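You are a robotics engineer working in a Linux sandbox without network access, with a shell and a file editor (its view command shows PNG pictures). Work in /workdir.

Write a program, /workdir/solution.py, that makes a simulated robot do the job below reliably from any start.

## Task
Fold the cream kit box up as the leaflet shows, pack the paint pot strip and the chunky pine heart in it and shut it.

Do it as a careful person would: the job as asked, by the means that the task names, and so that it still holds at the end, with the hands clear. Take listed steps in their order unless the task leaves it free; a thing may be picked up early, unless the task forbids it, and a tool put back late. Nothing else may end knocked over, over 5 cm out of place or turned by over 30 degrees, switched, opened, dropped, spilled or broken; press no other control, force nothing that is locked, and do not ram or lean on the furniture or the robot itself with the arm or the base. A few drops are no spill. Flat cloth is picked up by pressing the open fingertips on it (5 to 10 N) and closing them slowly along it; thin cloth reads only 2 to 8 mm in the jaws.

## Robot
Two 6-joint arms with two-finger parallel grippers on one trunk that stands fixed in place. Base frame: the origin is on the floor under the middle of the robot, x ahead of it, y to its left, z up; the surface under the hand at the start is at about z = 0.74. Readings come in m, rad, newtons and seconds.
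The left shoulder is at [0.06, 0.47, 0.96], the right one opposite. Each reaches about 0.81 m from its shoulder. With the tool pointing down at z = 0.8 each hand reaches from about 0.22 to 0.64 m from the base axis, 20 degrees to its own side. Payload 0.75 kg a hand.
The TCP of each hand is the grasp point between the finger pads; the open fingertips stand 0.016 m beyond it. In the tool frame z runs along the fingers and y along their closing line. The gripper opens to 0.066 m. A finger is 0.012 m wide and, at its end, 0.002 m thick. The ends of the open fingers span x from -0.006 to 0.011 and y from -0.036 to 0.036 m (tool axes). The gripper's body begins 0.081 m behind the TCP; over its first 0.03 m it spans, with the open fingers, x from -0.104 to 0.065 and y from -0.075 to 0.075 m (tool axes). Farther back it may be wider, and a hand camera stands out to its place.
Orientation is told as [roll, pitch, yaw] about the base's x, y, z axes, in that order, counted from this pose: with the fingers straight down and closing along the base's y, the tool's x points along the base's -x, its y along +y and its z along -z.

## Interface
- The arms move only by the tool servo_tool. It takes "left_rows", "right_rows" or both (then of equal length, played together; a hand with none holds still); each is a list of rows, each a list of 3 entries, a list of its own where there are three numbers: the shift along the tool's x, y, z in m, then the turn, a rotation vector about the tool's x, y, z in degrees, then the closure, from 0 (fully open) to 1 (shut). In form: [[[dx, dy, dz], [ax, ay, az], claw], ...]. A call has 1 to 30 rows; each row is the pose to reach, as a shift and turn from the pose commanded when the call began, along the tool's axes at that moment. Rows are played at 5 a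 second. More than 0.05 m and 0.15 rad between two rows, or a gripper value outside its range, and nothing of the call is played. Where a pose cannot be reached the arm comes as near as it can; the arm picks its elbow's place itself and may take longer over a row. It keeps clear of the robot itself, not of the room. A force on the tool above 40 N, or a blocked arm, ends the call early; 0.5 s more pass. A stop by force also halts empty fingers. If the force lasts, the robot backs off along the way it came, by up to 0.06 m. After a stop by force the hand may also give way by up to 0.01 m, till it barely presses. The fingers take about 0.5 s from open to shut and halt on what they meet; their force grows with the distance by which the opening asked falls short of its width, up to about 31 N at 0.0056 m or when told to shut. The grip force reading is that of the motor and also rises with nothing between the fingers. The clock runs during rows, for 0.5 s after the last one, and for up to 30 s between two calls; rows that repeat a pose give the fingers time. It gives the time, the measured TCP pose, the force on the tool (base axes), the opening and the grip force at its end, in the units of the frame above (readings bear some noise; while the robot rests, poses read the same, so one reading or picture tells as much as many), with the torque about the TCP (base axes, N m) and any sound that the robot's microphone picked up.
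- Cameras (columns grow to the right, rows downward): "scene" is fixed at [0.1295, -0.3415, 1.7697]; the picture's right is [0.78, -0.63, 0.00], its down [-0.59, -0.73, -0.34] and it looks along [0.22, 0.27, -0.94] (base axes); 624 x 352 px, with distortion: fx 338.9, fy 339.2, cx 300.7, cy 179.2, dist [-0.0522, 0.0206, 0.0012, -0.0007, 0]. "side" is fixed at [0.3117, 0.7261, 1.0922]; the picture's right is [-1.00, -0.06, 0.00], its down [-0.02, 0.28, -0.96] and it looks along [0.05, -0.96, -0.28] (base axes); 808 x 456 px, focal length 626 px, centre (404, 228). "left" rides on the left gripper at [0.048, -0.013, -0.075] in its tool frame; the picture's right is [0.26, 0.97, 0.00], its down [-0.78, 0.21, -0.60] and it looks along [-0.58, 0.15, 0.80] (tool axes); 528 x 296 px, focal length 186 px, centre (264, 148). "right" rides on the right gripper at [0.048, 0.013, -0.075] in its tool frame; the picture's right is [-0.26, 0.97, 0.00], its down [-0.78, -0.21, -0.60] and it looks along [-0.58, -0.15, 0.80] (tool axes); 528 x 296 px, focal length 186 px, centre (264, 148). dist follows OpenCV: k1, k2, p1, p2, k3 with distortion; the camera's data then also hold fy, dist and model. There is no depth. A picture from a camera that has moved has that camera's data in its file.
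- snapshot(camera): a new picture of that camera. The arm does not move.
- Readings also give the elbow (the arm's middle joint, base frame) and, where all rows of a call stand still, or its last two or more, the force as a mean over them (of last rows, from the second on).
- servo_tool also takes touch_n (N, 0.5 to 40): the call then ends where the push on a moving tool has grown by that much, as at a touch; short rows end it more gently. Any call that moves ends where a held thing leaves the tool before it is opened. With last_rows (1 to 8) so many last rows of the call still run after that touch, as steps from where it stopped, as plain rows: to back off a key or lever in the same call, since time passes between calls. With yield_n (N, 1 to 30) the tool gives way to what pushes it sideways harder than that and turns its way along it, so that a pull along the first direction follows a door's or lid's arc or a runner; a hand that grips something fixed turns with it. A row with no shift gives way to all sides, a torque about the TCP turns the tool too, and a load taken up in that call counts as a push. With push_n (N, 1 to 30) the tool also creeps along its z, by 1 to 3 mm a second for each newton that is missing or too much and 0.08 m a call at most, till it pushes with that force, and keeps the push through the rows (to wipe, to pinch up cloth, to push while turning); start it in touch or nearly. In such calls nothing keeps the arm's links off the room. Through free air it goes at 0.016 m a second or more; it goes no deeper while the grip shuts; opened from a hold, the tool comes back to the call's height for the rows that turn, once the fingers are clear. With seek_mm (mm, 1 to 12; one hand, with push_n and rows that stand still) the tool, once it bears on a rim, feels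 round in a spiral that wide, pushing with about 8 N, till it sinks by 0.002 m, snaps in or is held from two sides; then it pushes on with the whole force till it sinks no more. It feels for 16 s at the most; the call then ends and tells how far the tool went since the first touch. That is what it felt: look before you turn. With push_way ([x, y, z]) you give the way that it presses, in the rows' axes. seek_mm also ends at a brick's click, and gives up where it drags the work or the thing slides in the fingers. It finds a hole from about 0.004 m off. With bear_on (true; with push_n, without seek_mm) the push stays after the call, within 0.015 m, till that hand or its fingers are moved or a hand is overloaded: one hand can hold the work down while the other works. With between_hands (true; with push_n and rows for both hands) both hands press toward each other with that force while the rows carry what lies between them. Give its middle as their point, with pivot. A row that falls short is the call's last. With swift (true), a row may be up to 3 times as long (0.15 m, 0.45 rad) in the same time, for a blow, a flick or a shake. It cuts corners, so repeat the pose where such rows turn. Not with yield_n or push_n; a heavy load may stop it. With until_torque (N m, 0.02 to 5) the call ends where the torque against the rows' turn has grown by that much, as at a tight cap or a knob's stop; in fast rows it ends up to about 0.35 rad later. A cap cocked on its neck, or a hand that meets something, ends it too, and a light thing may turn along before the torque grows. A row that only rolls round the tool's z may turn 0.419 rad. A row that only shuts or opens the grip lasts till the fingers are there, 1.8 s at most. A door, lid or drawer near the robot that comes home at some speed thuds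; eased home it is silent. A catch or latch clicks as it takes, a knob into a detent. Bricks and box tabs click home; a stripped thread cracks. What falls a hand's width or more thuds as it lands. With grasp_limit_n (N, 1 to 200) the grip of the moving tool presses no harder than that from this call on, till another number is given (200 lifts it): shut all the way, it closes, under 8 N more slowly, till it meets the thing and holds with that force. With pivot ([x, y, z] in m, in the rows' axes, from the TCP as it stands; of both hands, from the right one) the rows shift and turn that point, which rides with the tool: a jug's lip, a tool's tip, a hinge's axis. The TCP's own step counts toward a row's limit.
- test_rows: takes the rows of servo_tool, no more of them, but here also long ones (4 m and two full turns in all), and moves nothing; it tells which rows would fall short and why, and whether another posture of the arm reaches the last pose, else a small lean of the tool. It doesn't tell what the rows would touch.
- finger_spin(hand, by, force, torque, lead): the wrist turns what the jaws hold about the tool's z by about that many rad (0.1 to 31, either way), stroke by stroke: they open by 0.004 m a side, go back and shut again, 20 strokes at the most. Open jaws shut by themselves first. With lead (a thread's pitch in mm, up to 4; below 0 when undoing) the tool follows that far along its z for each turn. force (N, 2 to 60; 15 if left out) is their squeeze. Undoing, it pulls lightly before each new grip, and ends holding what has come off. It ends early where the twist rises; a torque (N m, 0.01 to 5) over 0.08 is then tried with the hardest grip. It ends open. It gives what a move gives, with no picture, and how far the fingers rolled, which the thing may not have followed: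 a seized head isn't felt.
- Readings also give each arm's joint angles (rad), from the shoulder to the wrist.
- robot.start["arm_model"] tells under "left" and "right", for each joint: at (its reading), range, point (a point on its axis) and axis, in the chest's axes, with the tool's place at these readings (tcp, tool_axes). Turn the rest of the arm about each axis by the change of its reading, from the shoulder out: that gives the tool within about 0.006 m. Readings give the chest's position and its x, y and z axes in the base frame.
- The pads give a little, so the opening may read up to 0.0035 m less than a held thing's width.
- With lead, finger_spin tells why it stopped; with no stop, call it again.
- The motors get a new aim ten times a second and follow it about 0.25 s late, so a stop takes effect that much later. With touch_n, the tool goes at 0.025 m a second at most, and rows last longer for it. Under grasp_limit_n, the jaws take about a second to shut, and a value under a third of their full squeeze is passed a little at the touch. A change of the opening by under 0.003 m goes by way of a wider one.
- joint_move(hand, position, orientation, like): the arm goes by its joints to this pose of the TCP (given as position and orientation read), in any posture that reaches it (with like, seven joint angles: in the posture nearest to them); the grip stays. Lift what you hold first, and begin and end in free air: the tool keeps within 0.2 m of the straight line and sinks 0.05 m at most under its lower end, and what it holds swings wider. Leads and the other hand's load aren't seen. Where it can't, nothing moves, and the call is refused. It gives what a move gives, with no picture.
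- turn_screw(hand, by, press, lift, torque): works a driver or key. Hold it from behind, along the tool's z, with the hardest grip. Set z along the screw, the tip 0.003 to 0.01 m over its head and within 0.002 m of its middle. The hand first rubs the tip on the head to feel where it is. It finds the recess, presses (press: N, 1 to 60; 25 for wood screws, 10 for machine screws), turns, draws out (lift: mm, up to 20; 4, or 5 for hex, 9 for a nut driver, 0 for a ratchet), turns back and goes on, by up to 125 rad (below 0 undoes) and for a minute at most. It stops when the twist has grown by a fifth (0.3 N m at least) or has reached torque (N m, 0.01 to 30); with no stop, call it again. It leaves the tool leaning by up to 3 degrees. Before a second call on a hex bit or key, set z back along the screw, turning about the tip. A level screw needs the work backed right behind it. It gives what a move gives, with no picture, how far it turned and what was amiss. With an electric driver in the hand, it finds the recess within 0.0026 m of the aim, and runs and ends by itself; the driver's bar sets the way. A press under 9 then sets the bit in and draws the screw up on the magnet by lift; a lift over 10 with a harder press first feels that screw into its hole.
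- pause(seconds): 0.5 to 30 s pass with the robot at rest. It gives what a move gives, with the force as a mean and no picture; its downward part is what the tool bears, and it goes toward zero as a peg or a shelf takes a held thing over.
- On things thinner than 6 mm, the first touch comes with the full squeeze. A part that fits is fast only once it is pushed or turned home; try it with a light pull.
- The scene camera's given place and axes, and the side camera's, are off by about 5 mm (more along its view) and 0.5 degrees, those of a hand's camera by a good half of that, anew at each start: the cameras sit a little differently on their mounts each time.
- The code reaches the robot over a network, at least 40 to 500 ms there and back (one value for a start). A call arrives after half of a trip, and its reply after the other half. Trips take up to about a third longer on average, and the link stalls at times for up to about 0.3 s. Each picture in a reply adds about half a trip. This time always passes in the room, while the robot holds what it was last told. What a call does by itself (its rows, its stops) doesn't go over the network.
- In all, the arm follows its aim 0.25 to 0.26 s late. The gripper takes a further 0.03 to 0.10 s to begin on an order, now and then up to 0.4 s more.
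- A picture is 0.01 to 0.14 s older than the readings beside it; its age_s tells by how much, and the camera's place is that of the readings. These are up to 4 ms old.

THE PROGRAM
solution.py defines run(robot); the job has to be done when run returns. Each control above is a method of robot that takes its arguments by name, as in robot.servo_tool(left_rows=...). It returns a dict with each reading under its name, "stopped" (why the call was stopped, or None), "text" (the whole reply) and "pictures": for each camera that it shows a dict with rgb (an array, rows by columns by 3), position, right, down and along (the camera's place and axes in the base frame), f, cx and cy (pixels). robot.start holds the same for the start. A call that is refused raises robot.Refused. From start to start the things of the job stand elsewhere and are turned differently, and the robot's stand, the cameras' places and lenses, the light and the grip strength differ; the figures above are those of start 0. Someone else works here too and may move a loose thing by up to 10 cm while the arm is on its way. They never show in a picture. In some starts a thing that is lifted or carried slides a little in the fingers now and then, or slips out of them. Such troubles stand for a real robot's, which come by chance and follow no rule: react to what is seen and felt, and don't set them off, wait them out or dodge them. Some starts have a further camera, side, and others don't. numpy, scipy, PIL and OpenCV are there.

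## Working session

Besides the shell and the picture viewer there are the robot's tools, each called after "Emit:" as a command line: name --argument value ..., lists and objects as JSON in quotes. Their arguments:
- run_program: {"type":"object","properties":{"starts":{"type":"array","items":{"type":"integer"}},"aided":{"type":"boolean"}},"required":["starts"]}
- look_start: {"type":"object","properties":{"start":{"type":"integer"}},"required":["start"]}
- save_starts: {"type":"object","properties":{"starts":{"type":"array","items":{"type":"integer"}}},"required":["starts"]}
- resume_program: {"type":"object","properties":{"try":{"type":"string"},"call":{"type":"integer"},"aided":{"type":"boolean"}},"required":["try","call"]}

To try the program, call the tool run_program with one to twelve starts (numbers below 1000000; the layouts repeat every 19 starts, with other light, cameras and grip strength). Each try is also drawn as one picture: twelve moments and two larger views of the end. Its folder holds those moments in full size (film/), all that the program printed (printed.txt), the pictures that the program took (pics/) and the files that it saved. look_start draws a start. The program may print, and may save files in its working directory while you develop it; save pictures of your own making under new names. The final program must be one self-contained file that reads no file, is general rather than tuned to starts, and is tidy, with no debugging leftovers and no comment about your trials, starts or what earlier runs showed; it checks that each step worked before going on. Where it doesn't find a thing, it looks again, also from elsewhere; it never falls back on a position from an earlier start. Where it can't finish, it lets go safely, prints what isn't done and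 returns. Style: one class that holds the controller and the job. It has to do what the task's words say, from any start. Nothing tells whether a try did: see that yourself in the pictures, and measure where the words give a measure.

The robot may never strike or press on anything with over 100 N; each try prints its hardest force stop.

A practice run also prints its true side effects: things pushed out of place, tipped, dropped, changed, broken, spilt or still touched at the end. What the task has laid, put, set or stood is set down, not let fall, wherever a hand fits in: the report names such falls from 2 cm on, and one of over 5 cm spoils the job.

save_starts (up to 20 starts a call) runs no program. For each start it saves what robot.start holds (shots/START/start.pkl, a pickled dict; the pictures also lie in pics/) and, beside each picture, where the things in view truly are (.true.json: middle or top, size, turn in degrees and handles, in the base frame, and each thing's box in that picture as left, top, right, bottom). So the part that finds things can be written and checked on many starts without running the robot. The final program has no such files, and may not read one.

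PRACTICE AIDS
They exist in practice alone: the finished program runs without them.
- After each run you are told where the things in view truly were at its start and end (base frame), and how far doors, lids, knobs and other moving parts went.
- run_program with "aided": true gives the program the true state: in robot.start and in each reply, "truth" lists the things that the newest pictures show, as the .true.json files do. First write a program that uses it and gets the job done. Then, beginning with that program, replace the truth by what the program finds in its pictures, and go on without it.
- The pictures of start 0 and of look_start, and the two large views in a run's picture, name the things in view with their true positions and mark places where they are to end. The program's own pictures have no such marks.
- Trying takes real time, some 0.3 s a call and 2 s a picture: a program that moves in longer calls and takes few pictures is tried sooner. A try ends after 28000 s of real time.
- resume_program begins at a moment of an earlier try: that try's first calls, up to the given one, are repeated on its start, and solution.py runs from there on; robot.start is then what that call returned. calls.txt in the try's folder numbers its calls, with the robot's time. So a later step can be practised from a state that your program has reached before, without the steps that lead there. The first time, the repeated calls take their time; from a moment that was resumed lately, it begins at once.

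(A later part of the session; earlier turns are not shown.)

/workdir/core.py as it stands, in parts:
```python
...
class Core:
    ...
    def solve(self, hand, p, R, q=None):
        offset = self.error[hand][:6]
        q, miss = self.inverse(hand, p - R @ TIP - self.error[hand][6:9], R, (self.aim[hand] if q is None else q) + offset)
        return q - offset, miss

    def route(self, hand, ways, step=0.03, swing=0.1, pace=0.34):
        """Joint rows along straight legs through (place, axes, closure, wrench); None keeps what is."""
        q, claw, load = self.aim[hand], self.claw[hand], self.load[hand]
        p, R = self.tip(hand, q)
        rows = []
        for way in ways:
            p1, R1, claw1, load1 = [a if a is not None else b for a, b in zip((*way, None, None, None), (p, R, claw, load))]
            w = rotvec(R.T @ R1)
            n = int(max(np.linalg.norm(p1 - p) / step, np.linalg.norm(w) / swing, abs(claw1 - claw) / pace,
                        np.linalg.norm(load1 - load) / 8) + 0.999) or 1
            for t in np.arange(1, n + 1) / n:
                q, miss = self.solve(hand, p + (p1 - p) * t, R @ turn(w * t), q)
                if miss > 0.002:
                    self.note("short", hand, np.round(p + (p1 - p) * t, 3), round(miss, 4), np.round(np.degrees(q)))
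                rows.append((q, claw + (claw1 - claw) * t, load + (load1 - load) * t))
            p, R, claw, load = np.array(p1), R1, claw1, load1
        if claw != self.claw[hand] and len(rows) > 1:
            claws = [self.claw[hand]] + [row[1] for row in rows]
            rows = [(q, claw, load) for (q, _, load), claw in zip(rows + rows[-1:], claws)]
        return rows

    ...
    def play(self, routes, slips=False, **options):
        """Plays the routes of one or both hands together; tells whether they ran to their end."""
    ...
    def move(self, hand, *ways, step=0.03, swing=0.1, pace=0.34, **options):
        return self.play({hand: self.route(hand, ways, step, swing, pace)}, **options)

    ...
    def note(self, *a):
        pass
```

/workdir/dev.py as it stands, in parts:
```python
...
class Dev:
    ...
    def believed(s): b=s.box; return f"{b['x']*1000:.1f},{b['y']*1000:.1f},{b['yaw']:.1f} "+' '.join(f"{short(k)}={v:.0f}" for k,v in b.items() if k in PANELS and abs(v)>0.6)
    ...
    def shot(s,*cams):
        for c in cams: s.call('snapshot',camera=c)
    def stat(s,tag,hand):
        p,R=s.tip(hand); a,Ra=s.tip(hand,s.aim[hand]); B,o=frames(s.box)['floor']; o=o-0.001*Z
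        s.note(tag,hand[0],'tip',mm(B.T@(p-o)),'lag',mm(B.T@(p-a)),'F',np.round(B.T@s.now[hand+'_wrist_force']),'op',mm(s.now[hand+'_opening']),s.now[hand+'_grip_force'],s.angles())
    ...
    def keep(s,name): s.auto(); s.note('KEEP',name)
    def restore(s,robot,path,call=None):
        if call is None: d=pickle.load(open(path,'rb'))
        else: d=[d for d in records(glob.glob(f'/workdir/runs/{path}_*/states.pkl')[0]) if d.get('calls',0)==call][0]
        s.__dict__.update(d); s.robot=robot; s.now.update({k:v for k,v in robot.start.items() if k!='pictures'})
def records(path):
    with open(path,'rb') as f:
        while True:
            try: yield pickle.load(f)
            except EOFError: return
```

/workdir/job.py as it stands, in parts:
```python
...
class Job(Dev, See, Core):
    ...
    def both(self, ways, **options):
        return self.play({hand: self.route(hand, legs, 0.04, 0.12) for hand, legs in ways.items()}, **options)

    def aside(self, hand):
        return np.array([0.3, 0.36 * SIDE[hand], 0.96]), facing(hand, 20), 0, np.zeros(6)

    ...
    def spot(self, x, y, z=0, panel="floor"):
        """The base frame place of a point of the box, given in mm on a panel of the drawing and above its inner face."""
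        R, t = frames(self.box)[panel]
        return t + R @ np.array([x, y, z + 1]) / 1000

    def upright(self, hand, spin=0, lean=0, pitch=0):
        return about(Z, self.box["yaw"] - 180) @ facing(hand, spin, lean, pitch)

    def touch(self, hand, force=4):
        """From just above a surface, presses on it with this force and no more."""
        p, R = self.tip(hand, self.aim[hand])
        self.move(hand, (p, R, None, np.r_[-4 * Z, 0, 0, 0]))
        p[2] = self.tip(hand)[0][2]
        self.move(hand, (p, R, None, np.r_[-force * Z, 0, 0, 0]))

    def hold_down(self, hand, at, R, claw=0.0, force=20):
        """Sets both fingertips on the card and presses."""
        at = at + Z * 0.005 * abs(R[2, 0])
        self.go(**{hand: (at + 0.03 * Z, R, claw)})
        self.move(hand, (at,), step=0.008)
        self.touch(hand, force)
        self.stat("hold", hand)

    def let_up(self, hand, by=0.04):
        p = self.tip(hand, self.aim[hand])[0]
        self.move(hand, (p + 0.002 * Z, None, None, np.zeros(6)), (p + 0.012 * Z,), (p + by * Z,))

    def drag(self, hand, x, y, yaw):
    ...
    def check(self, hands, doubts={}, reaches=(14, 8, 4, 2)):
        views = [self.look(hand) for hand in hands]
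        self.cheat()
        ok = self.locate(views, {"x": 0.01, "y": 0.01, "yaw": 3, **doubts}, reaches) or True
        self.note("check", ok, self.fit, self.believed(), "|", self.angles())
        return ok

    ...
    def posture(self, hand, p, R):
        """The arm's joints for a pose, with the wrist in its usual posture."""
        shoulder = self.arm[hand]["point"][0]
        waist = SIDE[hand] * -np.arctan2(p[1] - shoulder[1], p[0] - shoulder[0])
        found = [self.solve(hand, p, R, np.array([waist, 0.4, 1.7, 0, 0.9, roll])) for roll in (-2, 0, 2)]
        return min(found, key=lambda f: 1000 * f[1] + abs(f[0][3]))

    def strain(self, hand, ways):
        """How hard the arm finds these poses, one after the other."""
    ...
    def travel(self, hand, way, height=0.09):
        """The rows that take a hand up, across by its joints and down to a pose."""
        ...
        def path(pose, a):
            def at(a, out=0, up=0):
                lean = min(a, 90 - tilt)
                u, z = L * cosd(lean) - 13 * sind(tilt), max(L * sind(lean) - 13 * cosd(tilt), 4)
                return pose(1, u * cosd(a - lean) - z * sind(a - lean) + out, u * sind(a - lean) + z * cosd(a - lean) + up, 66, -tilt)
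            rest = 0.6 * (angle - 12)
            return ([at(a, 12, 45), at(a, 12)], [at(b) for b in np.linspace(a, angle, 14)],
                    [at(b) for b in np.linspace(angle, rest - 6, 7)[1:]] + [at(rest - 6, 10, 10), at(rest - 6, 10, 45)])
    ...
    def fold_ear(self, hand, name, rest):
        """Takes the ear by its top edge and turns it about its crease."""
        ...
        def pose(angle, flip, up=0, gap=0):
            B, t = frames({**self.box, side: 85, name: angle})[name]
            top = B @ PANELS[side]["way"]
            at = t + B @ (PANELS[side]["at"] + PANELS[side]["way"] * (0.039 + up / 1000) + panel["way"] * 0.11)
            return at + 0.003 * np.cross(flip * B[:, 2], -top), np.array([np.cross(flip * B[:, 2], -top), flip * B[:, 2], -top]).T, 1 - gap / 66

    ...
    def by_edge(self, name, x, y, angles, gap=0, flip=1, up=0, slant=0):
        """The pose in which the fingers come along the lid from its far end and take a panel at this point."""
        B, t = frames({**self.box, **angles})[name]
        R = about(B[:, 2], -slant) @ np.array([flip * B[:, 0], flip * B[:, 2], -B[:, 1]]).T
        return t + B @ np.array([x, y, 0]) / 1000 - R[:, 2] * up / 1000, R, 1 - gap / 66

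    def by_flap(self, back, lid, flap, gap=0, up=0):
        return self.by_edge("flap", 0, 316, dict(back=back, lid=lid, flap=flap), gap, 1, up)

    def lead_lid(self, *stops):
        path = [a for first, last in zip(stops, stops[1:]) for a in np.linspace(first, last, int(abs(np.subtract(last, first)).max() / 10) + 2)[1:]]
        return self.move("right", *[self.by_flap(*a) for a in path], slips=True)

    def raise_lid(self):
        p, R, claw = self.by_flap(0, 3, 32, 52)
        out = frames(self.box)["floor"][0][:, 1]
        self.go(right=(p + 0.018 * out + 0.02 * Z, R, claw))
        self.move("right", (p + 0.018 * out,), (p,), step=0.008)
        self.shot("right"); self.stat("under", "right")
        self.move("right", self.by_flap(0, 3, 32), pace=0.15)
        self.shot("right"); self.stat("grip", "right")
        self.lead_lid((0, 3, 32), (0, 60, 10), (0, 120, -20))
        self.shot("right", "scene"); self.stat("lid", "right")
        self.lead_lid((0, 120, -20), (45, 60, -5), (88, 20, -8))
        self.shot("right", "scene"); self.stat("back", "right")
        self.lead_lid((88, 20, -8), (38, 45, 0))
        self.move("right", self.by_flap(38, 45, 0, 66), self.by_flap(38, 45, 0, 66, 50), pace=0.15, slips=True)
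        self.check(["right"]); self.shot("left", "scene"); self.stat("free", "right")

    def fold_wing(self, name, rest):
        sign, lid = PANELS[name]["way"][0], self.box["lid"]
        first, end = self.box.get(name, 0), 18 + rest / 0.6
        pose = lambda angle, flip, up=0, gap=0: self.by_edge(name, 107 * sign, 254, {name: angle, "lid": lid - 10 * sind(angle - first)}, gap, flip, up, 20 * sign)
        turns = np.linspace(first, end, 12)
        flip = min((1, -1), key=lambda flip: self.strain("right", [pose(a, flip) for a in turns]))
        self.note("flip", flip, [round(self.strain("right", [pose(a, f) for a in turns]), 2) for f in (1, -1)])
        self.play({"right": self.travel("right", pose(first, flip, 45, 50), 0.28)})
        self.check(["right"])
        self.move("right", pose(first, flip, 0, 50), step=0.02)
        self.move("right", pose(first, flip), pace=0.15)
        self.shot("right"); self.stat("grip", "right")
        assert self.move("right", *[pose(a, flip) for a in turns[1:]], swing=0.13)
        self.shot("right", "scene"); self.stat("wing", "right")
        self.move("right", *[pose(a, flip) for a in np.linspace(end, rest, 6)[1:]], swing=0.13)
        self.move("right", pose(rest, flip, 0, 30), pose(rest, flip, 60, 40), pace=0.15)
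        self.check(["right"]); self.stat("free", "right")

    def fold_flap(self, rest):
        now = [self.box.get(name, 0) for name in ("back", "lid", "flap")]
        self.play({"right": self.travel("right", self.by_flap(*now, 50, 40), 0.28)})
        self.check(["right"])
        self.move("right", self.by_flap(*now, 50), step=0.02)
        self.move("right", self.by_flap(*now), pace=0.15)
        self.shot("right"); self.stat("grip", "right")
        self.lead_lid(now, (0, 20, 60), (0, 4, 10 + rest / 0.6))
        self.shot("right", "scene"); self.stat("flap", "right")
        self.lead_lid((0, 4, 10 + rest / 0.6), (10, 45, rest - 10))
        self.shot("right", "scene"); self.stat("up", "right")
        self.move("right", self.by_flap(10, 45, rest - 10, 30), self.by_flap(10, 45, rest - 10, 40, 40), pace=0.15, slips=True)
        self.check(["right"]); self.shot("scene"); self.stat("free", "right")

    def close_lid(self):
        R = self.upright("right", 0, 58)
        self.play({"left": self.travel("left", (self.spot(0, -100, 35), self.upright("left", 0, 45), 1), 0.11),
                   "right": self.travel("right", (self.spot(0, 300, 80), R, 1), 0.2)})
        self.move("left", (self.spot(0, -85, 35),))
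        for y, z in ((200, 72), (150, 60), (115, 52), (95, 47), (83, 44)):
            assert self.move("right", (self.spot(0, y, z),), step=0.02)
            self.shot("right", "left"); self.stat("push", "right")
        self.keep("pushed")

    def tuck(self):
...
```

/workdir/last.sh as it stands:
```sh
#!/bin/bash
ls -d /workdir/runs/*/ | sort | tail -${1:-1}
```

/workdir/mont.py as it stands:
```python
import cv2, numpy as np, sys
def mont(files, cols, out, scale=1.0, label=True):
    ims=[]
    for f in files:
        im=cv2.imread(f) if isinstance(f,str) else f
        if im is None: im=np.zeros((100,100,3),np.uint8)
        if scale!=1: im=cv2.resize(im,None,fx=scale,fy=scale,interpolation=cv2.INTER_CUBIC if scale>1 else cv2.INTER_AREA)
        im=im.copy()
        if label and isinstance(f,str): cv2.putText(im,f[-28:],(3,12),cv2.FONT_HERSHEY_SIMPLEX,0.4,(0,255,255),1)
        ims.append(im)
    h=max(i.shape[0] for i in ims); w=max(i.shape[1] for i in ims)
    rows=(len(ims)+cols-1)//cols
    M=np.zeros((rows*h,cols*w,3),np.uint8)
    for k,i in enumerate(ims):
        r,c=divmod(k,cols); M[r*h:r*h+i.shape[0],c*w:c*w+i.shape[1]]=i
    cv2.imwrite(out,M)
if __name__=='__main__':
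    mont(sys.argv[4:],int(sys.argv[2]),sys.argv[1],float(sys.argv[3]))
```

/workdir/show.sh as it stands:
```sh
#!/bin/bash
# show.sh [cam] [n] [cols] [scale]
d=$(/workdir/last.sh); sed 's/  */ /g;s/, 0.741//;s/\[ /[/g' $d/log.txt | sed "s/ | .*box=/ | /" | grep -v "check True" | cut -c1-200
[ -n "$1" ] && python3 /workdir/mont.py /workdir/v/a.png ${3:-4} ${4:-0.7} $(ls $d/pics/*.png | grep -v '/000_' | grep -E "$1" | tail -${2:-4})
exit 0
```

```bash
cd /workdir; python3 - <<'E'
s=open('job.py').read()
s=s.replace('''        self.lead_lid((0, 3, 32), (0, 60, 10), (0, 120, -20))
        self.shot("right", "scene"); self.stat("lid", "right")
        self.lead_lid((0, 120, -20), (45, 60, -5), (88, 20, -8))
        self.shot("right", "scene"); self.stat("back", "right")
        self.lead_lid((88, 20, -8), (38, 45, 0))
        self.move("right", self.by_flap(38, 45, 0, 66), self.by_flap(38, 45, 0, 66, 50), pace=0.15, slips=True)''','''        self.lead_lid((0, 3, 32), (0, 60, 10), (0, 105, -15), (45, 55, -10), (82, 14, -15), (32, 40, 0))
        self.move("right", self.by_flap(32, 40, 0, 66), self.by_flap(32, 40, 0, 66, 50), pace=0.15, slips=True)''')
s=s.replace('''        R = self.upright("right", 0, 58)
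''','''        R = self.upright("right", 0, 52)
''').replace("(self.spot(0, 300, 80), R, 1)","(self.spot(0, 290, 70), R, 1)")
s=s.replace('''((200, 72), (150, 60), (115, 52), (95, 47), (83, 44)):''','''((230, 25), (160, 16), (128, 17), (112, 31), (102, 38), (92, 42), (83, 43)):''')
open('job.py','w').write(s)
s=open('core.py').read()
s=s.replace('''np.round(np.degrees(q)))
''','''np.round(np.degrees(q)))
                    assert miss < 0.006
''')
open('core.py','w').write(s)
E
cat > solution.py <<'E'
import sys; sys.path.insert(0,'/workdir')
from job import *
def run(robot):
    j=Job.__new__(Job); j.restore(robot,'059',403)
    j.let_up('left',0.09)
    j.hold_down('left',j.spot(0,-10),j.upright('left',90,30),0.1,8)
    j.drag('left',0.35,-0.02,180); j.touch('left',15); j.check(['right'])
    j.note('bel',j.believed())
    j.raise_lid()
    j.fold_wing('left wing',88)
    j.fold_wing('right wing',88)
    j.fold_flap(68)
    j.let_up('left',0.09)
    j.keep('creased')
    j.close_lid()
E
```

```text
(no output)
```

Emit:
resume_program --try "059_start10" --call 403 --aided true

```text
start 10: the program crashed; ended at 912 s after 72 calls; force stops 1, the hardest at 41 N; side effects: kit box front is still touched; kit box flap is still touched; picture: runs/066_start10/film.png
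truly, at the start (base frame, m): cream kit box middle [0.382, -0.011, 0.741], turned -172.0 degrees; paint pot strip middle [0.355, 0.302, 0.752], turned -99.0 degrees; cream kit box inside top [0.382, -0.012, 0.742], turned -172.0 degrees; chunky pine heart middle [0.459, 0.251, 0.75], turned 147.0 degrees; cream kit box right side middle [0.28, -0.025, 0.741], turned to -0.0 degrees (shut 90.0, open 0.0); cream kit box back wall middle [0.396, -0.117, 0.741], turned to -0.0 degrees (shut 90.0, open 0.0); cream kit box right back ear middle [0.295, -0.13, 0.741], turned to 0.0 degrees (shut 90.0, open 0.0); cream kit box front wall middle [0.367, 0.095, 0.741], turned to -0.0 degrees (shut 90.0, open 0.0); cream kit box inner wall middle [0.359, 0.152, 0.741], turned to -0.0 degrees (shut 90.0, open 0.0); cream kit box right front ear middle [0.266, 0.081, 0.741], turned to -0.0 degrees (shut 90.0, open 0.0); cream kit box left side middle [0.484, 0.003, 0.741], turned to -0.0 degrees (shut 90.0, open 0.0); cream kit box wall top middle [0.363, 0.124, 0.741], turned to -0.0 degrees (shut 90.0, open 0.0); cream kit box left back ear middle [0.498, -0.102, 0.741], turned to 0.0 degrees (shut 90.0, open 0.0); cream kit box left front ear middle [0.469, 0.109, 0.741], turned to -0.0 degrees (shut 90.0, open 0.0); cream kit box lid middle [0.41, -0.218, 0.741], turned to 0.0 degrees (shut 90.0, open 0.0); blue sock middle [0.549, 0.345, 0.744], its own corners (two of the hem, then the upper outer ends) [[0.408, 0.382, 0.745], [0.541, 0.279, 0.745], [0.701, 0.352, 0.746], [0.674, 0.402, 0.747]], the middle of its top edge [0.521, 0.35, 0.741], 100% lying open
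truly, at the end (base frame, m): cream kit box middle [0.372, 0.001, 0.742], turned -176.0 degrees; paint pot strip middle [0.355, 0.302, 0.752], turned -99.0 degrees; cream kit box inside top [0.372, -0.001, 0.743], turned -176.0 degrees; chunky pine heart middle [0.459, 0.251, 0.75], turned 147.0 degrees; cream kit box wall top middle [0.366, 0.078, 0.795], turned to 79.1 degrees (shut 90.0, open 0.0); cream kit box front wall middle [0.366, 0.081, 0.769], turned to 89.6 degrees (shut 90.0, open 0.0); cream kit box inner wall middle [0.366, 0.075, 0.77], turned to 100.0 degrees (shut 90.0, open 0.0); cream kit box lid middle [0.386, -0.187, 0.794], turned to 42.4 degrees (shut 90.0, open 0.0); cream kit box left lid wing middle [0.459, -0.171, 0.812], turned to 86.2 degrees (shut 90.0, open 0.0); cream kit box lid flap middle [0.389, -0.229, 0.864], turned to 84.1 degrees (shut 90.0, open 0.0); cream kit box right lid wing middle [0.311, -0.182, 0.812], turned to 85.0 degrees (shut 90.0, open 0.0); cream kit box back wall middle [0.38, -0.106, 0.742], turned to 1.2 degrees (shut 90.0, open 0.0); cream kit box left side middle [0.449, 0.006, 0.768], turned to 88.7 degrees (shut 90.0, open 0.0); cream kit box right side middle [0.295, -0.005, 0.768], turned to 88.7 degrees (shut 90.0, open 0.0); cream kit box left back ear middle [0.426, -0.077, 0.768], turned to 81.7 degrees (shut 90.0, open 0.0); cream kit box right back ear middle [0.33, -0.085, 0.768], turned to 81.3 degrees (shut 90.0, open 0.0)
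truly, parts that move: cream kit box right side turns from 90 (shut) to 0 (open) degrees: -0 at the start, -0 to 89.4 on the way, 88.7 at the end; cream kit box back wall turns from 90 (shut) to 0 (open) degrees: -0 at the start, -0.2 to 56 on the way, 1.2 at the end; cream kit box right back ear turns from 90 (shut) to 0 (open) degrees: 0 at the start, 0 to 86.9 on the way, 81.3 at the end; cream kit box front wall turns from 90 (shut) to 0 (open) degrees: -0 at the start, -0 to 90.5 on the way, 89.6 at the end; cream kit box inner wall turns from 90 (shut) to 0 (open) degrees: -0 at the start, -0 to 100 on the way, 100 at the end; cream kit box right front ear turns from 90 (shut) to 0 (open) degrees: -0 at the start, -0 to -0 on the way, -0 at the end; cream kit box left side turns from 90 (shut) to 0 (open) degrees: -0 at the start, -0 to 89.4 on the way, 88.7 at the end; cream kit box wall top turns from 90 (shut) to 0 (open) degrees: -0 at the start, -0 to 90.5 on the way, 79.1 at the end
Traceback (most recent call last):
  File "solution.py", line 15, in run
    j.close_lid()
    ~~~~~~~~~~~^^
  File "/workdir/job.py", line 394, in close_lid
    assert self.move("right", (self.spot(0, y, z),), step=0.02)
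           ~~~~~~~~~^^^^^^^^^^^^^^^^^^^^^^^^^^^^^^^^^^^^^^^^^^^
AssertionError
```

```bash
cd /workdir; ./show.sh "right|scene|left" 8 4 0.7 | sed 's/Rs=89 Ls=89//;s/front=90 ridge=.. inner=..//' | head -40
```

```text
[408 792] hold l tip [-2.5 -9.8 4.9] lag [-2.5 0.2 -0. ] F [-3. 4. 12.] op 59.2 0.1  Rb=81 Lb=81  flap=16 box=370,-3,178
[412 796] dragged l tip [26.6 12.4 4.5] lag [2.9 0.2 -0.4] F [3. -3. 9.] op 59.6 0.1  Rb=81 Lb=81  flap=16 box=347,-21,183
[416 800] bel 353.8,-23.0,183.4  Lf=84 Rb=81 Lb=81  Rf=84 flap=16
[419 806] under r tip [0.9 310.7 25.1] lag [0.9 0.3 -1. ] F [-2. 2. -1.] op 51.8 0.1  Rb=81 Lb=81  flap=16 box=347,-21,183
[421 809] grip r tip [2.5 307.6 24.6] lag [2.5 -2.8 -1.5] F [-3. -2. 0.] op 1.5 32.9  Rb=81 Lb=81  back=1 lid=2 flap=31 box=347,-21,183
[427 821] free r tip [0.4 197. 250.9] lag [-1.3 0.1 0.6] F [-1. -1. -3.] op 65.6 0.1  Rb=82 Lb=82 0 back=22 lid=43 flap=1 box=348,-21,183
[427 821] flip 1 [np.float64(0.37), np.float64(3044.43)]
[432 831] grip r tip [-105.9 180.7 125.3] lag [1.1 -0.7 -4.2] F [-3. -1. 1.] op 1.3 32.5  Lf=90 Rb=82 Lb=82 0 back=22 lid=42 flap=1 box=348,-21,183
[436 840] wing r tip [-38.9 180.7 128.9] lag [-0.6 2.2 -2.4] F [-5. -4. -3.] op 2.4 33.0  Lf=90 Rb=82 Lb=82 0 back=24 lid=32 Lw=156 flap=-17 box=347,-21,183
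[439 847] free r tip [-75.9 190.3 197.6] lag [-0.4 1.3 0.6] F [-1. -1. -2.] op 39.6 0.0  Lf=90 Rb=82 Lb=82 0 back=21 lid=32 Lw=86 flap=2 box=347,-21,183
[439 847] flip 1 [np.float64(0.52), np.float64(0.53)]
[444 858] grip r tip [106.9 200.8 113.2] lag [-0.1 -2.6 -2.1] F [3. 1. 1.] op 1.3 33.0  Rb=82 Lb=82 0 back=20 lid=32 flap=2 box=347,-21,183
[448 866] wing r tip [41.7 201.1 114.4] lag [3.5 0.3 -3.3] F [6. 3. 0.] op 2.3 33.1  Rb=82 Lb=82 0 back=21 lid=25 Rw=153 flap=-19 box=347,-21,183
[451 873] free r tip [72.7 219.8 179.8] lag [-1. -0.7 -0.2] F [-1. -1. -3.] op 39.6 0.0  Rb=82 Lb=82 0 back=20 lid=27 Rw=85 Lw=86 box=347,-21,183
[456 884] grip r tip [1.2 255.6 147.5] lag [1.2 0.1 -4.4] F [-1. 0. 2.] op 1.5 33.1  Rb=82 Lb=82 0 back=18 lid=27 Rw=85 Lw=86 flap=1 box=347,-21,183
[459 889] flap r tip [0.4 265.6 34.3] lag [0.4 -2.2 -1.1] F [3. 2. 1.] op 1.5 33.4  Rb=82 Lb=82 0 lid=3 Rw=85 Lw=86 flap=124 box=347,-21,183
[462 892] up r tip [-1.2 208.7 162.6] lag [-1.2 0.2 -0.4] F [-0. -0. -2.] op 1.5 32.7  Rb=82 Lb=82 0 back=12 lid=42 Rw=85 Lw=86 flap=59 box=347,-21,183
[465 895] free r tip [1.9 194.7 199.1] lag [-0.1 1. -0.7] F [-1. -0. -3.] op 39.6 0.0  Rb=82 Lb=82 0 back=9 lid=24 Rw=85 Lw=86 flap=65 box=347,-21,184
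[466 898] KEEP creased
[471 907] push r tip [0.2 229.7 25.6] lag [0.2 -0.3 -1.4] F [2. 0. 2.] op 0.0 25.8  Rb=82 Lb=82 0 back=9 lid=24 Rw=85 Lw=86 flap=65 box=347,-21,183
[474 909] push r tip [-21.1 185.2 20.5] lag [-21.1 25.2 2.5] F [7. 22. 18.] op 0.0 25.5  Rb=81 Lb=82 0 lid=39 Rw=85 Lw=86 flap=91 box=360,-8,184
[475 912] REPLY stopped in row 2 (right the force on the tool passed its limit at 41 N (the readings are from after the stop); the
```

```bash
cd /workdir
python3 - <<'E'
s=open('job.py').read()
s=s.replace('''(0, 105, -15), (45, 55, -10), (82, 14, -15), (32, 40, 0))
        self.move("right", self.by_flap(32, 40, 0, 66), self.by_flap(32, 40, 0, 66, 50), pace=0.15, slips=True)''','''(0, 105, -15), (45, 60, -15), (85, 36, -26), (28, 38, 0))
        self.move("right", self.by_flap(28, 38, 0, 66), self.by_flap(28, 38, 0, 66, 50), pace=0.15, slips=True)''')
s=s.replace('''        self.lead_lid(now, (0, 20, 60), (0, 4, 10 + rest / 0.6))
        self.shot("right", "scene"); self.stat("flap", "right")
        self.lead_lid((0, 4, 10 + rest / 0.6), (10, 45, rest - 10))
        self.shot("right", "scene"); self.stat("up", "right")
        self.move("right", self.by_flap(10, 45, rest - 10, 30), self.by_flap(10, 45, rest - 10, 40, 40), pace=0.15, slips=True)''','''        self.lead_lid(now, (10, 25, 50), (0, 15, 13 + rest / 0.6))
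        self.shot("right"); self.stat("flap", "right")
        self.lead_lid((0, 15, 13 + rest / 0.6), (18, 45, rest - 20))
        self.move("right", self.by_flap(18, 45, rest - 20, 40), self.by_flap(18, 45, rest - 20, 40, 40), pace=0.15, slips=True)''')
s=s.replace('''        R = self.upright("right", 0, 52)
''','''        R = self.upright("right", 0, 50)
''').replace("(self.spot(0, 290, 70), R, 1), 0.2)","(self.spot(0, 300, 70), R, 1), 0.26)")
s=s.replace('''((230, 25), (160, 16), (128, 17), (112, 31), (102, 38), (92, 42), (83, 43)):''','''((230, 85), (180, 110), (122, 125), (125, 75), (138, 35), (138, 11), (120, 14), (112, 29), (102, 38), (92, 42), (83, 43)):''')
s=s.replace('''            self.shot("right", "left"); self.stat("push", "right")''','''            self.shot("right"); self.stat("push", "right")
            assert np.linalg.norm(self.tip("right")[0] - self.spot(0, y, z)) < 0.009''')
open('job.py','w').write(s)
E
sed -i 's/fold_flap(68)/fold_flap(65)/' solution.py; echo "    j.tuck()" >> solution.py
```

```text
(no output)
```

Emit:
resume_program --try "059_start10" --call 403 --aided true

```text
start 10: the program crashed; ended at 921 s after 78 calls; force stops 0; side effects: kit box front is still touched; kit box back is still touched; picture: runs/067_start10/film.png
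truly, at the start (base frame, m): cream kit box middle [0.382, -0.011, 0.741], turned -172.0 degrees; paint pot strip middle [0.355, 0.302, 0.752], turned -99.0 degrees; cream kit box inside top [0.382, -0.012, 0.742], turned -172.0 degrees; chunky pine heart middle [0.459, 0.251, 0.75], turned 147.0 degrees; cream kit box right side middle [0.28, -0.025, 0.741], turned to -0.0 degrees (shut 90.0, open 0.0); cream kit box back wall middle [0.396, -0.117, 0.741], turned to -0.0 degrees (shut 90.0, open 0.0); cream kit box right back ear middle [0.295, -0.13, 0.741], turned to 0.0 degrees (shut 90.0, open 0.0); cream kit box front wall middle [0.367, 0.095, 0.741], turned to -0.0 degrees (shut 90.0, open 0.0); cream kit box inner wall middle [0.359, 0.152, 0.741], turned to -0.0 degrees (shut 90.0, open 0.0); cream kit box right front ear middle [0.266, 0.081, 0.741], turned to -0.0 degrees (shut 90.0, open 0.0); cream kit box left side middle [0.484, 0.003, 0.741], turned to -0.0 degrees (shut 90.0, open 0.0); cream kit box wall top middle [0.363, 0.124, 0.741], turned to -0.0 degrees (shut 90.0, open 0.0); cream kit box left back ear middle [0.498, -0.102, 0.741], turned to 0.0 degrees (shut 90.0, open 0.0); cream kit box left front ear middle [0.469, 0.109, 0.741], turned to -0.0 degrees (shut 90.0, open 0.0); cream kit box lid middle [0.41, -0.218, 0.741], turned to 0.0 degrees (shut 90.0, open 0.0); blue sock middle [0.549, 0.345, 0.744], its own corners (two of the hem, then the upper outer ends) [[0.408, 0.382, 0.745], [0.541, 0.279, 0.745], [0.701, 0.352, 0.746], [0.674, 0.402, 0.747]], the middle of its top edge [0.521, 0.35, 0.741], 100% lying open
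truly, at the end (base frame, m): cream kit box middle [0.357, -0.013, 0.749], turned -178.0 degrees; paint pot strip middle [0.355, 0.302, 0.752], turned -99.0 degrees; cream kit box inside top [0.357, -0.014, 0.75], turned -178.0 degrees; chunky pine heart middle [0.459, 0.251, 0.75], turned 147.0 degrees; cream kit box wall top middle [0.354, 0.069, 0.795], turned to 79.6 degrees (shut 90.0, open 0.0); cream kit box front wall middle [0.354, 0.07, 0.768], turned to 90.0 degrees (shut 90.0, open 0.0); cream kit box inner wall middle [0.354, 0.064, 0.77], turned to 99.5 degrees (shut 90.0, open 0.0); cream kit box back wall middle [0.361, -0.115, 0.77], turned to 28.9 degrees (shut 90.0, open 0.0); cream kit box left back ear middle [0.409, -0.089, 0.783], turned to 82.5 degrees (shut 90.0, open 0.0); cream kit box lid middle [0.362, -0.148, 0.86], turned to 47.8 degrees (shut 90.0, open 0.0); cream kit box right back ear middle [0.312, -0.093, 0.782], turned to 82.4 degrees (shut 90.0, open 0.0); cream kit box right lid wing middle [0.287, -0.131, 0.866], turned to 84.7 degrees (shut 90.0, open 0.0); cream kit box left side middle [0.434, -0.007, 0.776], turned to 88.4 degrees (shut 90.0, open 0.0); cream kit box right side middle [0.28, -0.014, 0.774], turned to 88.4 degrees (shut 90.0, open 0.0); cream kit box lid flap middle [0.361, -0.143, 0.951], turned to 53.7 degrees (shut 90.0, open 0.0); kit box leaflet middle [0.683, -0.065, 0.873], turned -97.0 degrees
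truly, parts that move: cream kit box right side turns from 90 (shut) to 0 (open) degrees: -0 at the start, -0 to 89.4 on the way, 88.4 at the end; cream kit box back wall turns from 90 (shut) to 0 (open) degrees: -0 at the start, -0 to 64.1 on the way, 28.9 at the end; cream kit box right back ear turns from 90 (shut) to 0 (open) degrees: 0 at the start, 0 to 87.6 on the way, 82.4 at the end; cream kit box front wall turns from 90 (shut) to 0 (open) degrees: -0 at the start, -0 to 90 on the way, 90 at the end; cream kit box inner wall turns from 90 (shut) to 0 (open) degrees: -0 at the start, -0 to 99.5 on the way, 99.5 at the end; cream kit box right front ear turns from 90 (shut) to 0 (open) degrees: -0 at the start, -0 to -0 on the way, -0 at the end; cream kit box left side turns from 90 (shut) to 0 (open) degrees: -0 at the start, -0 to 89.4 on the way, 88.4 at the end; cream kit box wall top turns from 90 (shut) to 0 (open) degrees: -0 at the start, -0 to 90.5 on the way, 79.6 at the end
Traceback (most recent call last):
  File "solution.py", line 15, in run
    j.close_lid()
    ~~~~~~~~~~~^^
  File "/workdir/job.py", line 395, in close_lid
    assert np.linalg.norm(self.tip("right")[0] - self.spot(0, y, z)) < 0.009
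           ^^^^^^^^^^^^^^^^^^^^^^^^^^^^^^^^^^^^^^^^^^^^^^^^^^^^^^^^^^^^^^^^^
AssertionError
```

```bash
cd /workdir; ./show.sh "right|scene|left" 12 4 0.7 | sed 's/Rs=89 Ls=89//;s/front=90 ridge=.. inner=..//;s/ [RL][bf]=..//g' | grep -E "free|push|tuck|off|REPLY|short|KEEP"| head -40
```

```text
[425 820] free r tip [-0.4 222.5 239.7] lag [0.2 -0.3 1.3] F [-1. -0. -3.] op 65.7 0.0   back=26 lid=35 flap=2 box=348,-19,182
[437 846] free r tip [-75.7 199.8 196.5] lag [-1. 0.3 -1. ] F [1. -0. -3.] op 40.7 0.1   back=25 lid=26 Lw=87 box=347,-20,182
[449 874] free r tip [73.8 219.4 183.1] lag [0.2 -0.6 0.7] F [-1. -1. -3.] op 39.8 0.0   back=25 lid=21 Rw=85 Lw=87 flap=2 box=348,-20,182
[460 896] free r tip [2.5 179.9 219.7] lag [-0.3 -0. -0.3] F [0. 1. -2.] op 39.6 0.1   back=12 lid=32 Rw=85 Lw=87 flap=54 box=348,-19,182
[461 899] KEEP creased
[465 908] push r tip [0.3 229.5 86.4] lag [0.3 -0.5 -0.6] F [-1. 0. -2.] op 0.0 23.8   back=12 lid=32 Rw=85 flap=54 box=348,-20,182
[467 909] push r tip [1.5 180.4 110.1] lag [1.5 0.4 -1.9] F [-1. 0. -3.] op 0.0 23.8   back=20 lid=42 Rw=85 flap=54 box=348,-19,182
[469 911] push r tip [1.6 123.1 123.2] lag [1.6 1.1 -3.8] F [2. 2. 1.] op 0.0 23.4   back=24 lid=67 Rw=85 flap=54 box=348,-16,182
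[471 913] push r tip [1.4 125.7 74.5] lag [1.4 0.7 -2.5] F [-2. -0. 2.] op 0.0 23.4   back=24 lid=66 Rw=85 flap=54 box=348,-16,182
[473 915] push r tip [1.9 138.8 34.4] lag [1.9 0.8 -2.6] F [-1. -1. 1.] op 0.0 23.5   back=21 lid=54 Rw=85 flap=54 box=348,-16,182
[475 916] push r tip [0.3 138.7 10.7] lag [0.3 0.7 -2.3] F [2. 1. 2.] op 0.0 23.6   back=22 lid=50 Rw=85 flap=54 box=348,-16,182
[477 918] push r tip [0.8 120.7 13.2] lag [0.8 0.7 -2.8] F [2. 1. 2.] op 0.0 23.3   back=24 lid=58 Rw=85 flap=54 box=348,-16,182
[479 919] push r tip [-5.6 117.6 27.2] lag [-5.6 5.6 -3.8] F [0. 4. -4.] op 0.0 23.5 Rs=88 Ls=88  back=26 lid=52 Rw=85 flap=54 box=354,-15,183 tilt=3
[481 920] push r tip [-8.9 113.2 35.3] lag [-8.9 11.2 -4.7] F [1. 7. -3.] op 0.0 23.5 Rs=88 Ls=88  back=28 lid=48 Rw=85 flap=54 box=357,-13,182 tilt=5
```

```bash
cd /workdir
python3 - <<'E'
s=open('job.py').read()
s=s.replace('''{**self.box, side: 85, name: angle}''','''{**self.box, name: angle}''').replace('''(0.039 + up / 1000) + panel["way"] * 0.11)''','''(0.041 + up / 1000) + panel["way"] * 0.113)''')
open('job.py','w').write(s)
E
cat > solution.py <<'E'
import sys; sys.path.insert(0,'/workdir')
from job import *
def run(robot):
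    j=Job.__new__(Job); j.restore(robot,'059',403)
    j.let_up('left',0.09)
    j.both({'left':[j.aside('left')]})
    j.fold_ear('right','left back ear',93)
    j.fold_ear('right','right back ear',93)
    j.both({'right':[(j.spot(0,270,130),j.upright('right',0,20),0)]})
    j.hold_down('left',j.spot(0,-10),j.upright('left',90,30),0.1,8)
    j.drag('left',0.35,-0.02,180); j.touch('left',15); j.check(['right'])
    j.note('bel',j.believed())
    j.raise_lid()
    j.fold_wing('left wing',88)
    j.fold_wing('right wing',88)
    j.fold_flap(68)
    j.let_up('left',0.09)
    j.keep('creased')
    j.close_lid()
    j.tuck()
E
```

```text
(no output)
```

Emit:
resume_program --try "059_start10" --call 403 --aided true

```text
start 10: the program crashed; ended at 808 s after 11 calls; force stops 0; side effects: none; picture: runs/068_start10/film.png
truly, at the start (base frame, m): cream kit box middle [0.382, -0.011, 0.741], turned -172.0 degrees; paint pot strip middle [0.355, 0.302, 0.752], turned -99.0 degrees; cream kit box inside top [0.382, -0.012, 0.742], turned -172.0 degrees; chunky pine heart middle [0.459, 0.251, 0.75], turned 147.0 degrees; cream kit box right side middle [0.28, -0.025, 0.741], turned to -0.0 degrees (shut 90.0, open 0.0); cream kit box back wall middle [0.396, -0.117, 0.741], turned to -0.0 degrees (shut 90.0, open 0.0); cream kit box right back ear middle [0.295, -0.13, 0.741], turned to 0.0 degrees (shut 90.0, open 0.0); cream kit box front wall middle [0.367, 0.095, 0.741], turned to -0.0 degrees (shut 90.0, open 0.0); cream kit box inner wall middle [0.359, 0.152, 0.741], turned to -0.0 degrees (shut 90.0, open 0.0); cream kit box right front ear middle [0.266, 0.081, 0.741], turned to -0.0 degrees (shut 90.0, open 0.0); cream kit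 box left side middle [0.484, 0.003, 0.741], turned to -0.0 degrees (shut 90.0, open 0.0); cream kit box wall top middle [0.363, 0.124, 0.741], turned to -0.0 degrees (shut 90.0, open 0.0); cream kit box left back ear middle [0.498, -0.102, 0.741], turned to 0.0 degrees (shut 90.0, open 0.0); cream kit box left front ear middle [0.469, 0.109, 0.741], turned to -0.0 degrees (shut 90.0, open 0.0); cream kit box lid middle [0.41, -0.218, 0.741], turned to 0.0 degrees (shut 90.0, open 0.0); blue sock middle [0.549, 0.345, 0.744], its own corners (two of the hem, then the upper outer ends) [[0.408, 0.382, 0.745], [0.541, 0.279, 0.745], [0.701, 0.352, 0.746], [0.674, 0.402, 0.747]], the middle of its top edge [0.521, 0.35, 0.741], 100% lying open
truly, at the end (base frame, m): cream kit box middle [0.446, 0.026, 0.741], turned 135.0 degrees; paint pot strip middle [0.355, 0.302, 0.752], turned -99.0 degrees; cream kit box inside top [0.445, 0.025, 0.743], turned 135.0 degrees; chunky pine heart middle [0.459, 0.251, 0.75], turned 147.0 degrees; cream kit box left back ear middle [0.417, -0.073, 0.767], turned to 63.9 degrees (shut 90.0, open 0.0); cream kit box back wall middle [0.37, -0.049, 0.741], turned to -0.1 degrees (shut 90.0, open 0.0); cream kit box right back ear middle [0.354, 0.003, 0.768], turned to 80.9 degrees (shut 90.0, open 0.0); cream kit box left side middle [0.5, -0.028, 0.768], turned to 90.1 degrees (shut 90.0, open 0.0); cream kit box lid middle [0.297, -0.121, 0.741], turned to 0.0 degrees (shut 90.0, open 0.0); cream kit box left lid wing middle [0.36, -0.189, 0.741], turned to 0.2 degrees (shut 90.0, open 0.0); cream kit box right side middle [0.393, 0.081, 0.768], turned to 89.4 degrees (shut 90.0, open 0.0); cream kit box wall top middle [0.502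, 0.081, 0.794], turned to 90.4 degrees (shut 90.0, open 0.0); cream kit box inner wall middle [0.5, 0.079, 0.768], turned to 88.9 degrees (shut 90.0, open 0.0); cream kit box front wall middle [0.504, 0.083, 0.768], turned to 89.5 degrees (shut 90.0, open 0.0); cream kit box right lid wing middle [0.23, -0.057, 0.741], turned to 0.2 degrees (shut 90.0, open 0.0); cream kit box lid flap middle [0.228, -0.189, 0.747], turned to 16.5 degrees (shut 90.0, open 0.0)
truly, parts that move: cream kit box right side turns from 90 (shut) to 0 (open) degrees: -0 at the start, -0 to 89.4 on the way, 89.4 at the end; cream kit box back wall turns from 90 (shut) to 0 (open) degrees: -0 at the start, -0.7 to 0.1 on the way, -0.1 at the end; cream kit box right back ear turns from 90 (shut) to 0 (open) degrees: 0 at the start, 0 to 81 on the way, 80.9 at the end; cream kit box front wall turns from 90 (shut) to 0 (open) degrees: -0 at the start, -0 to 89.5 on the way, 89.5 at the end; cream kit box inner wall turns from 90 (shut) to 0 (open) degrees: -0 at the start, -0 to 88.9 on the way, 88.9 at the end; cream kit box right front ear turns from 90 (shut) to 0 (open) degrees: -0 at the start, -0 to -0 on the way, -0 at the end; cream kit box left side turns from 90 (shut) to 0 (open) degrees: -0 at the start, -0 to 90.1 on the way, 90.1 at the end; cream kit box wall top turns from 90 (shut) to 0 (open) degrees: -0 at the start, -0 to 90.5 on the way, 90.4 at the end
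Traceback (most recent call last):
  File "solution.py", line 7, in run
    j.fold_ear('right','left back ear',93)
    ~~~~~~~~~~^^^^^^^^^^^^^^^^^^^^^^^^^^^^
  File "/workdir/job.py", line 294, in fold_ear
    assert self.box[name] > rest - 15
           ^^^^^^^^^^^^^^^^^^^^^^^^^^
AssertionError
```

```bash
cd /workdir; ./show.sh "right|scene|left" 12 4 0.7 | sed 's/Rs=89 Ls=89//;s/front=90 ridge=.. inner=..//;s/ [RL][f]=..//g' | grep -E "ear |free|push|tuck|off|REPLY|short|KEEP"| head -40
```

```text
[411 801] ear r tip [-71. 46.5 41.2] lag [-0.6 0.5 -0.9] F [5. 6. 0.] op 1.3 33.3  Rb=81 Lb=126  back=-1 box=444,26,135 tilt=1
```

```bash
cd /workdir; python3 - <<'E'
s=open('solution.py').read()
s=s.replace("""    j.both({'left':[j.aside('left')]})
""","""    j.hold_down('left',j.spot(0,-22),j.upright('left',90,32),0.1,15)
""").replace("""    j.hold_down('left',j.spot(0,-10),j.upright('left',90,30),0.1,8)
""","""    j.touch('left',8)
""")
open('solution.py','w').write(s)
E
```

```text
(no output)
```

Emit:
resume_program --try "059_start10" --call 403 --aided true

```text
start 10: the program crashed; ended at 907 s after 59 calls; force stops 0; side effects: kit box is still touched; picture: runs/069_start10/film.png
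truly, at the start (base frame, m): cream kit box middle [0.382, -0.011, 0.741], turned -172.0 degrees; paint pot strip middle [0.355, 0.302, 0.752], turned -99.0 degrees; cream kit box inside top [0.382, -0.012, 0.742], turned -172.0 degrees; chunky pine heart middle [0.459, 0.251, 0.75], turned 147.0 degrees; cream kit box right side middle [0.28, -0.025, 0.741], turned to -0.0 degrees (shut 90.0, open 0.0); cream kit box back wall middle [0.396, -0.117, 0.741], turned to -0.0 degrees (shut 90.0, open 0.0); cream kit box right back ear middle [0.295, -0.13, 0.741], turned to 0.0 degrees (shut 90.0, open 0.0); cream kit box front wall middle [0.367, 0.095, 0.741], turned to -0.0 degrees (shut 90.0, open 0.0); cream kit box inner wall middle [0.359, 0.152, 0.741], turned to -0.0 degrees (shut 90.0, open 0.0); cream kit box right front ear middle [0.266, 0.081, 0.741], turned to -0.0 degrees (shut 90.0, open 0.0); cream kit box left side middle [0.484, 0.003, 0.741], turned to -0.0 degrees (shut 90.0, open 0.0); cream kit box wall top middle [0.363, 0.124, 0.741], turned to -0.0 degrees (shut 90.0, open 0.0); cream kit box left back ear middle [0.498, -0.102, 0.741], turned to 0.0 degrees (shut 90.0, open 0.0); cream kit box left front ear middle [0.469, 0.109, 0.741], turned to -0.0 degrees (shut 90.0, open 0.0); cream kit box lid middle [0.41, -0.218, 0.741], turned to 0.0 degrees (shut 90.0, open 0.0); blue sock middle [0.549, 0.345, 0.744], its own corners (two of the hem, then the upper outer ends) [[0.408, 0.382, 0.745], [0.541, 0.279, 0.745], [0.701, 0.352, 0.746], [0.674, 0.402, 0.747]], the middle of its top edge [0.521, 0.35, 0.741], 100% lying open
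truly, at the end (base frame, m): cream kit box middle [0.34, -0.02, 0.741], turned -179.0 degrees; paint pot strip middle [0.355, 0.302, 0.752], turned -99.0 degrees; cream kit box inside top [0.34, -0.021, 0.742], turned -179.0 degrees; chunky pine heart middle [0.459, 0.251, 0.75], turned 147.0 degrees; cream kit box inner wall middle [0.338, 0.055, 0.768], turned to 89.2 degrees (shut 90.0, open 0.0); cream kit box front wall middle [0.338, 0.061, 0.768], turned to 89.5 degrees (shut 90.0, open 0.0); cream kit box wall top middle [0.338, 0.058, 0.794], turned to 90.0 degrees (shut 90.0, open 0.0); cream kit box right side middle [0.263, -0.022, 0.768], turned to 89.2 degrees (shut 90.0, open 0.0); cream kit box left side middle [0.416, -0.018, 0.768], turned to 89.2 degrees (shut 90.0, open 0.0); cream kit box right lid wing middle [0.251, -0.2, 0.827], turned to 0.2 degrees (shut 90.0, open 0.0); cream kit box right back ear middle [0.294, -0.099, 0.768], turned to 89.1 degrees (shut 90.0, open 0.0); cream kit box left back ear middle [0.389, -0.097, 0.768], turned to 89.4 degrees (shut 90.0, open 0.0); cream kit box back wall middle [0.342, -0.124, 0.753], turned to 26.5 degrees (shut 90.0, open 0.0); cream kit box lid flap middle [0.345, -0.256, 0.901], turned to 2.0 degrees (shut 90.0, open 0.0); cream kit box lid middle [0.344, -0.195, 0.824], turned to 24.7 degrees (shut 90.0, open 0.0); kit box leaflet middle [0.683, -0.065, 0.873], turned -97.0 degrees
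truly, parts that move: cream kit box right side turns from 90 (shut) to 0 (open) degrees: -0 at the start, -0 to 89.4 on the way, 89.2 at the end; cream kit box back wall turns from 90 (shut) to 0 (open) degrees: -0 at the start, -1 to 66.5 on the way, 26.5 at the end; cream kit box right back ear turns from 90 (shut) to 0 (open) degrees: 0 at the start, 0 to 158.6 on the way, 89.1 at the end; cream kit box front wall turns from 90 (shut) to 0 (open) degrees: -0 at the start, -0 to 89.5 on the way, 89.5 at the end; cream kit box inner wall turns from 90 (shut) to 0 (open) degrees: -0 at the start, -0 to 89.2 on the way, 89.2 at the end; cream kit box right front ear turns from 90 (shut) to 0 (open) degrees: -0 at the start, -0 to -0 on the way, -0 at the end; cream kit box left side turns from 90 (shut) to 0 (open) degrees: -0 at the start, -0 to 89.4 on the way, 89.2 at the end; cream kit box wall top turns from 90 (shut) to 0 (open) degrees: -0 at the start, -0 to 90.5 on the way, 90 at the end
Traceback (most recent call last):
  File "solution.py", line 15, in run
    j.fold_wing('right wing',88)
    ~~~~~~~~~~~^^^^^^^^^^^^^^^^^
  File "/workdir/job.py", line 365, in fold_wing
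    self.move("right", pose(first, flip, 0, 50), step=0.02)
    ~~~~~~~~~^^^^^^^^^^^^^^^^^^^^^^^^^^^^^^^^^^^^^^^^^^^^^^
  File "/workdir/core.py", line 179, in move
    return self.play({hand: self.route(hand, ways, step, swing, pace)}, **options)
                            ~~~~~~~~~~^^^^^^^^^^^^^^^^^^^^^^^^^^^^^^^
  File "/workdir/core.py", line 117, in route
    assert miss < 0.006
           ^^^^^^^^^^^^
AssertionError
```

```bash
cd /workdir; ./show.sh "right|scene|left" 12 4 0.7 | sed 's/Rs=89 Ls=89//;s/front=90 ridge=.. inner=..//;s/ [RL][f]=..//g' | grep -E "ear |free|push|tuck|off|REPLY|short|KEEP"| head -40
```

```text
[414 808] ear r tip [-66.3 47. 39.8] lag [4.2 1. -2.2] F [10. 11. 3.] op 1.8 33.3  Rb=81 Lb=160  box=368,10,178
[423 832] ear r tip [65.9 45.7 38. ] lag [-4.7 -0.3 -4. ] F [-6. -11. -1.] op 1.9 32.8  Rb=159 Lb=90  flap=16 box=367,10,179
[448 875] free r tip [-0.5 221.2 237.3] lag [-1.4 -0.6 -1.1] F [-2. -1. -2.] op 65.7 0.0  Rb=89 Lb=89  back=28 lid=34 flap=2 box=340,-20,182
[460 900] free r tip [-77.1 192.5 198.4] lag [-2.2 0.5 -1.7] F [-1. -1. -3.] op 39.9 0.1  Rb=89 Lb=89  back=26 lid=25 Lw=87 flap=2 box=340,-20,181
[462 906] short right [0.234 -0.245 0.88 ] 0.0884 [44. -23. 161. 85. 13. -169.]
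```

```bash
cd /workdir
python3 - <<'E'
s=open('job.py').read()
old=s[s.index('        sign, lid = PANELS[name]["way"][0], self.box["lid"]'):s.index('        self.note("flip"')]
s=s.replace(old,'''        sign, was = PANELS[name]["way"][0], np.array([self.box["back"], self.box["lid"]])
        first, end = self.box.get(name, 0), 18 + rest / 0.6

        def pose(angle, flip, up=0, gap=0):
            back, lid = was + ([34, 42] - was) * min((angle - first) / 75, 1)
            return self.by_edge(name, 107 * sign, 254, {name: angle, "back": back, "lid": lid}, gap, flip, up, 20 * sign)
        turns = np.linspace(first, end, 12)
        flip = min((1, -1), key=lambda flip: self.strain("right", [pose(first, flip, 100), pose(first, flip, 45)] + [pose(a, flip) for a in turns]))
''')
s=s.replace('''self.play({"right": self.travel("right", pose(first, flip, 45, 50), 0.28)})''','''self.play({"right": self.travel("right", pose(first, flip, 45, 50), 0.24)})''')
open('job.py','w').write(s)
E
cat > t.py <<'E'
from job import *
j=Job.__new__(Job); d=[d for d in records('runs/069_start10/states.pkl') if d['calls']==460][0]; j.__dict__.update(d)
name='right wing'; was=np.array([26,25.])
def pose(angle, flip, up=0, gap=0):
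    back, lid = was + ([34, 42] - was) * min((angle) / 75, 1)
    return j.by_edge(name, 107, 254, {name: angle, "back": back, "lid": lid}, gap, flip, up, 20)
for flip in (1,-1):
    w=pose(0,flip,45); over=(np.r_[w[0][:2],TABLE+.24],w[1])
    q,m=j.posture('right',*over); print(flip,np.degrees(q).round(),m)
    for w in [w]+[pose(a,flip) for a in (0,15,30,60,90,130,165)]:
        q,m=j.solve('right',*w[:2],q); print('   ',np.degrees(q).round(),round(m,4))
E
python3 t.py
```

```text
1 [ 40. -42. 148.  26.  37.  34.] 1.3598891084494657e-06
    [ 40. -28. 161.  68.  17. -12.] 0.0
    [ 44. -12. 159. 124.  16. -66.] 0.0
    [ 53. -13. 149.   7.  12.  70.] 0.0
    [ 58.  -9. 138. -10.  28. 104.] 0.0
    [ 61.   4. 115.  -9.  56. 131.] 0.0
    [ 58.  15.  99.  -3.  73. 152.] 0.0
    [ 49.  19.  93.   9.  79. 178.] 0.0
    [ 40.  19.  97.  19.  77. 178.] 0.0727
-1 [  42.  -43.  149.   24.   36. -143.] 1.482718878812984e-06
    [  42.  -29.  162.   68.   16. -169.] 0.0714
    [  46.  -13.  159.  128.   15. -169.] 0.277
    [  55.  -13.  150.    1.   11. -102.] 0.0
    [ 60.  -9. 138. -12.  28. -73.] 0.0
    [ 62.   5. 114.  -9.  57. -48.] 0.0
    [ 59.  16.  98.  -3.  73. -27.] 0.0
    [49. 21. 92.  9. 79. -2.] 0.0
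    [40. 20. 96. 19. 77. 19.] 0.0
```

```bash
cd /workdir; cat > solution.py <<'E'
import sys; sys.path.insert(0,'/workdir')
from job import *
def run(robot):
    j=Job.__new__(Job); j.restore(robot,'069',448)
    j.fold_wing('left wing',88)
    j.fold_wing('right wing',88)
    j.fold_flap(68)
    j.let_up('left',0.09)
    j.keep('creased')
    j.close_lid()
    j.tuck()
E
```

```text
(no output)
```

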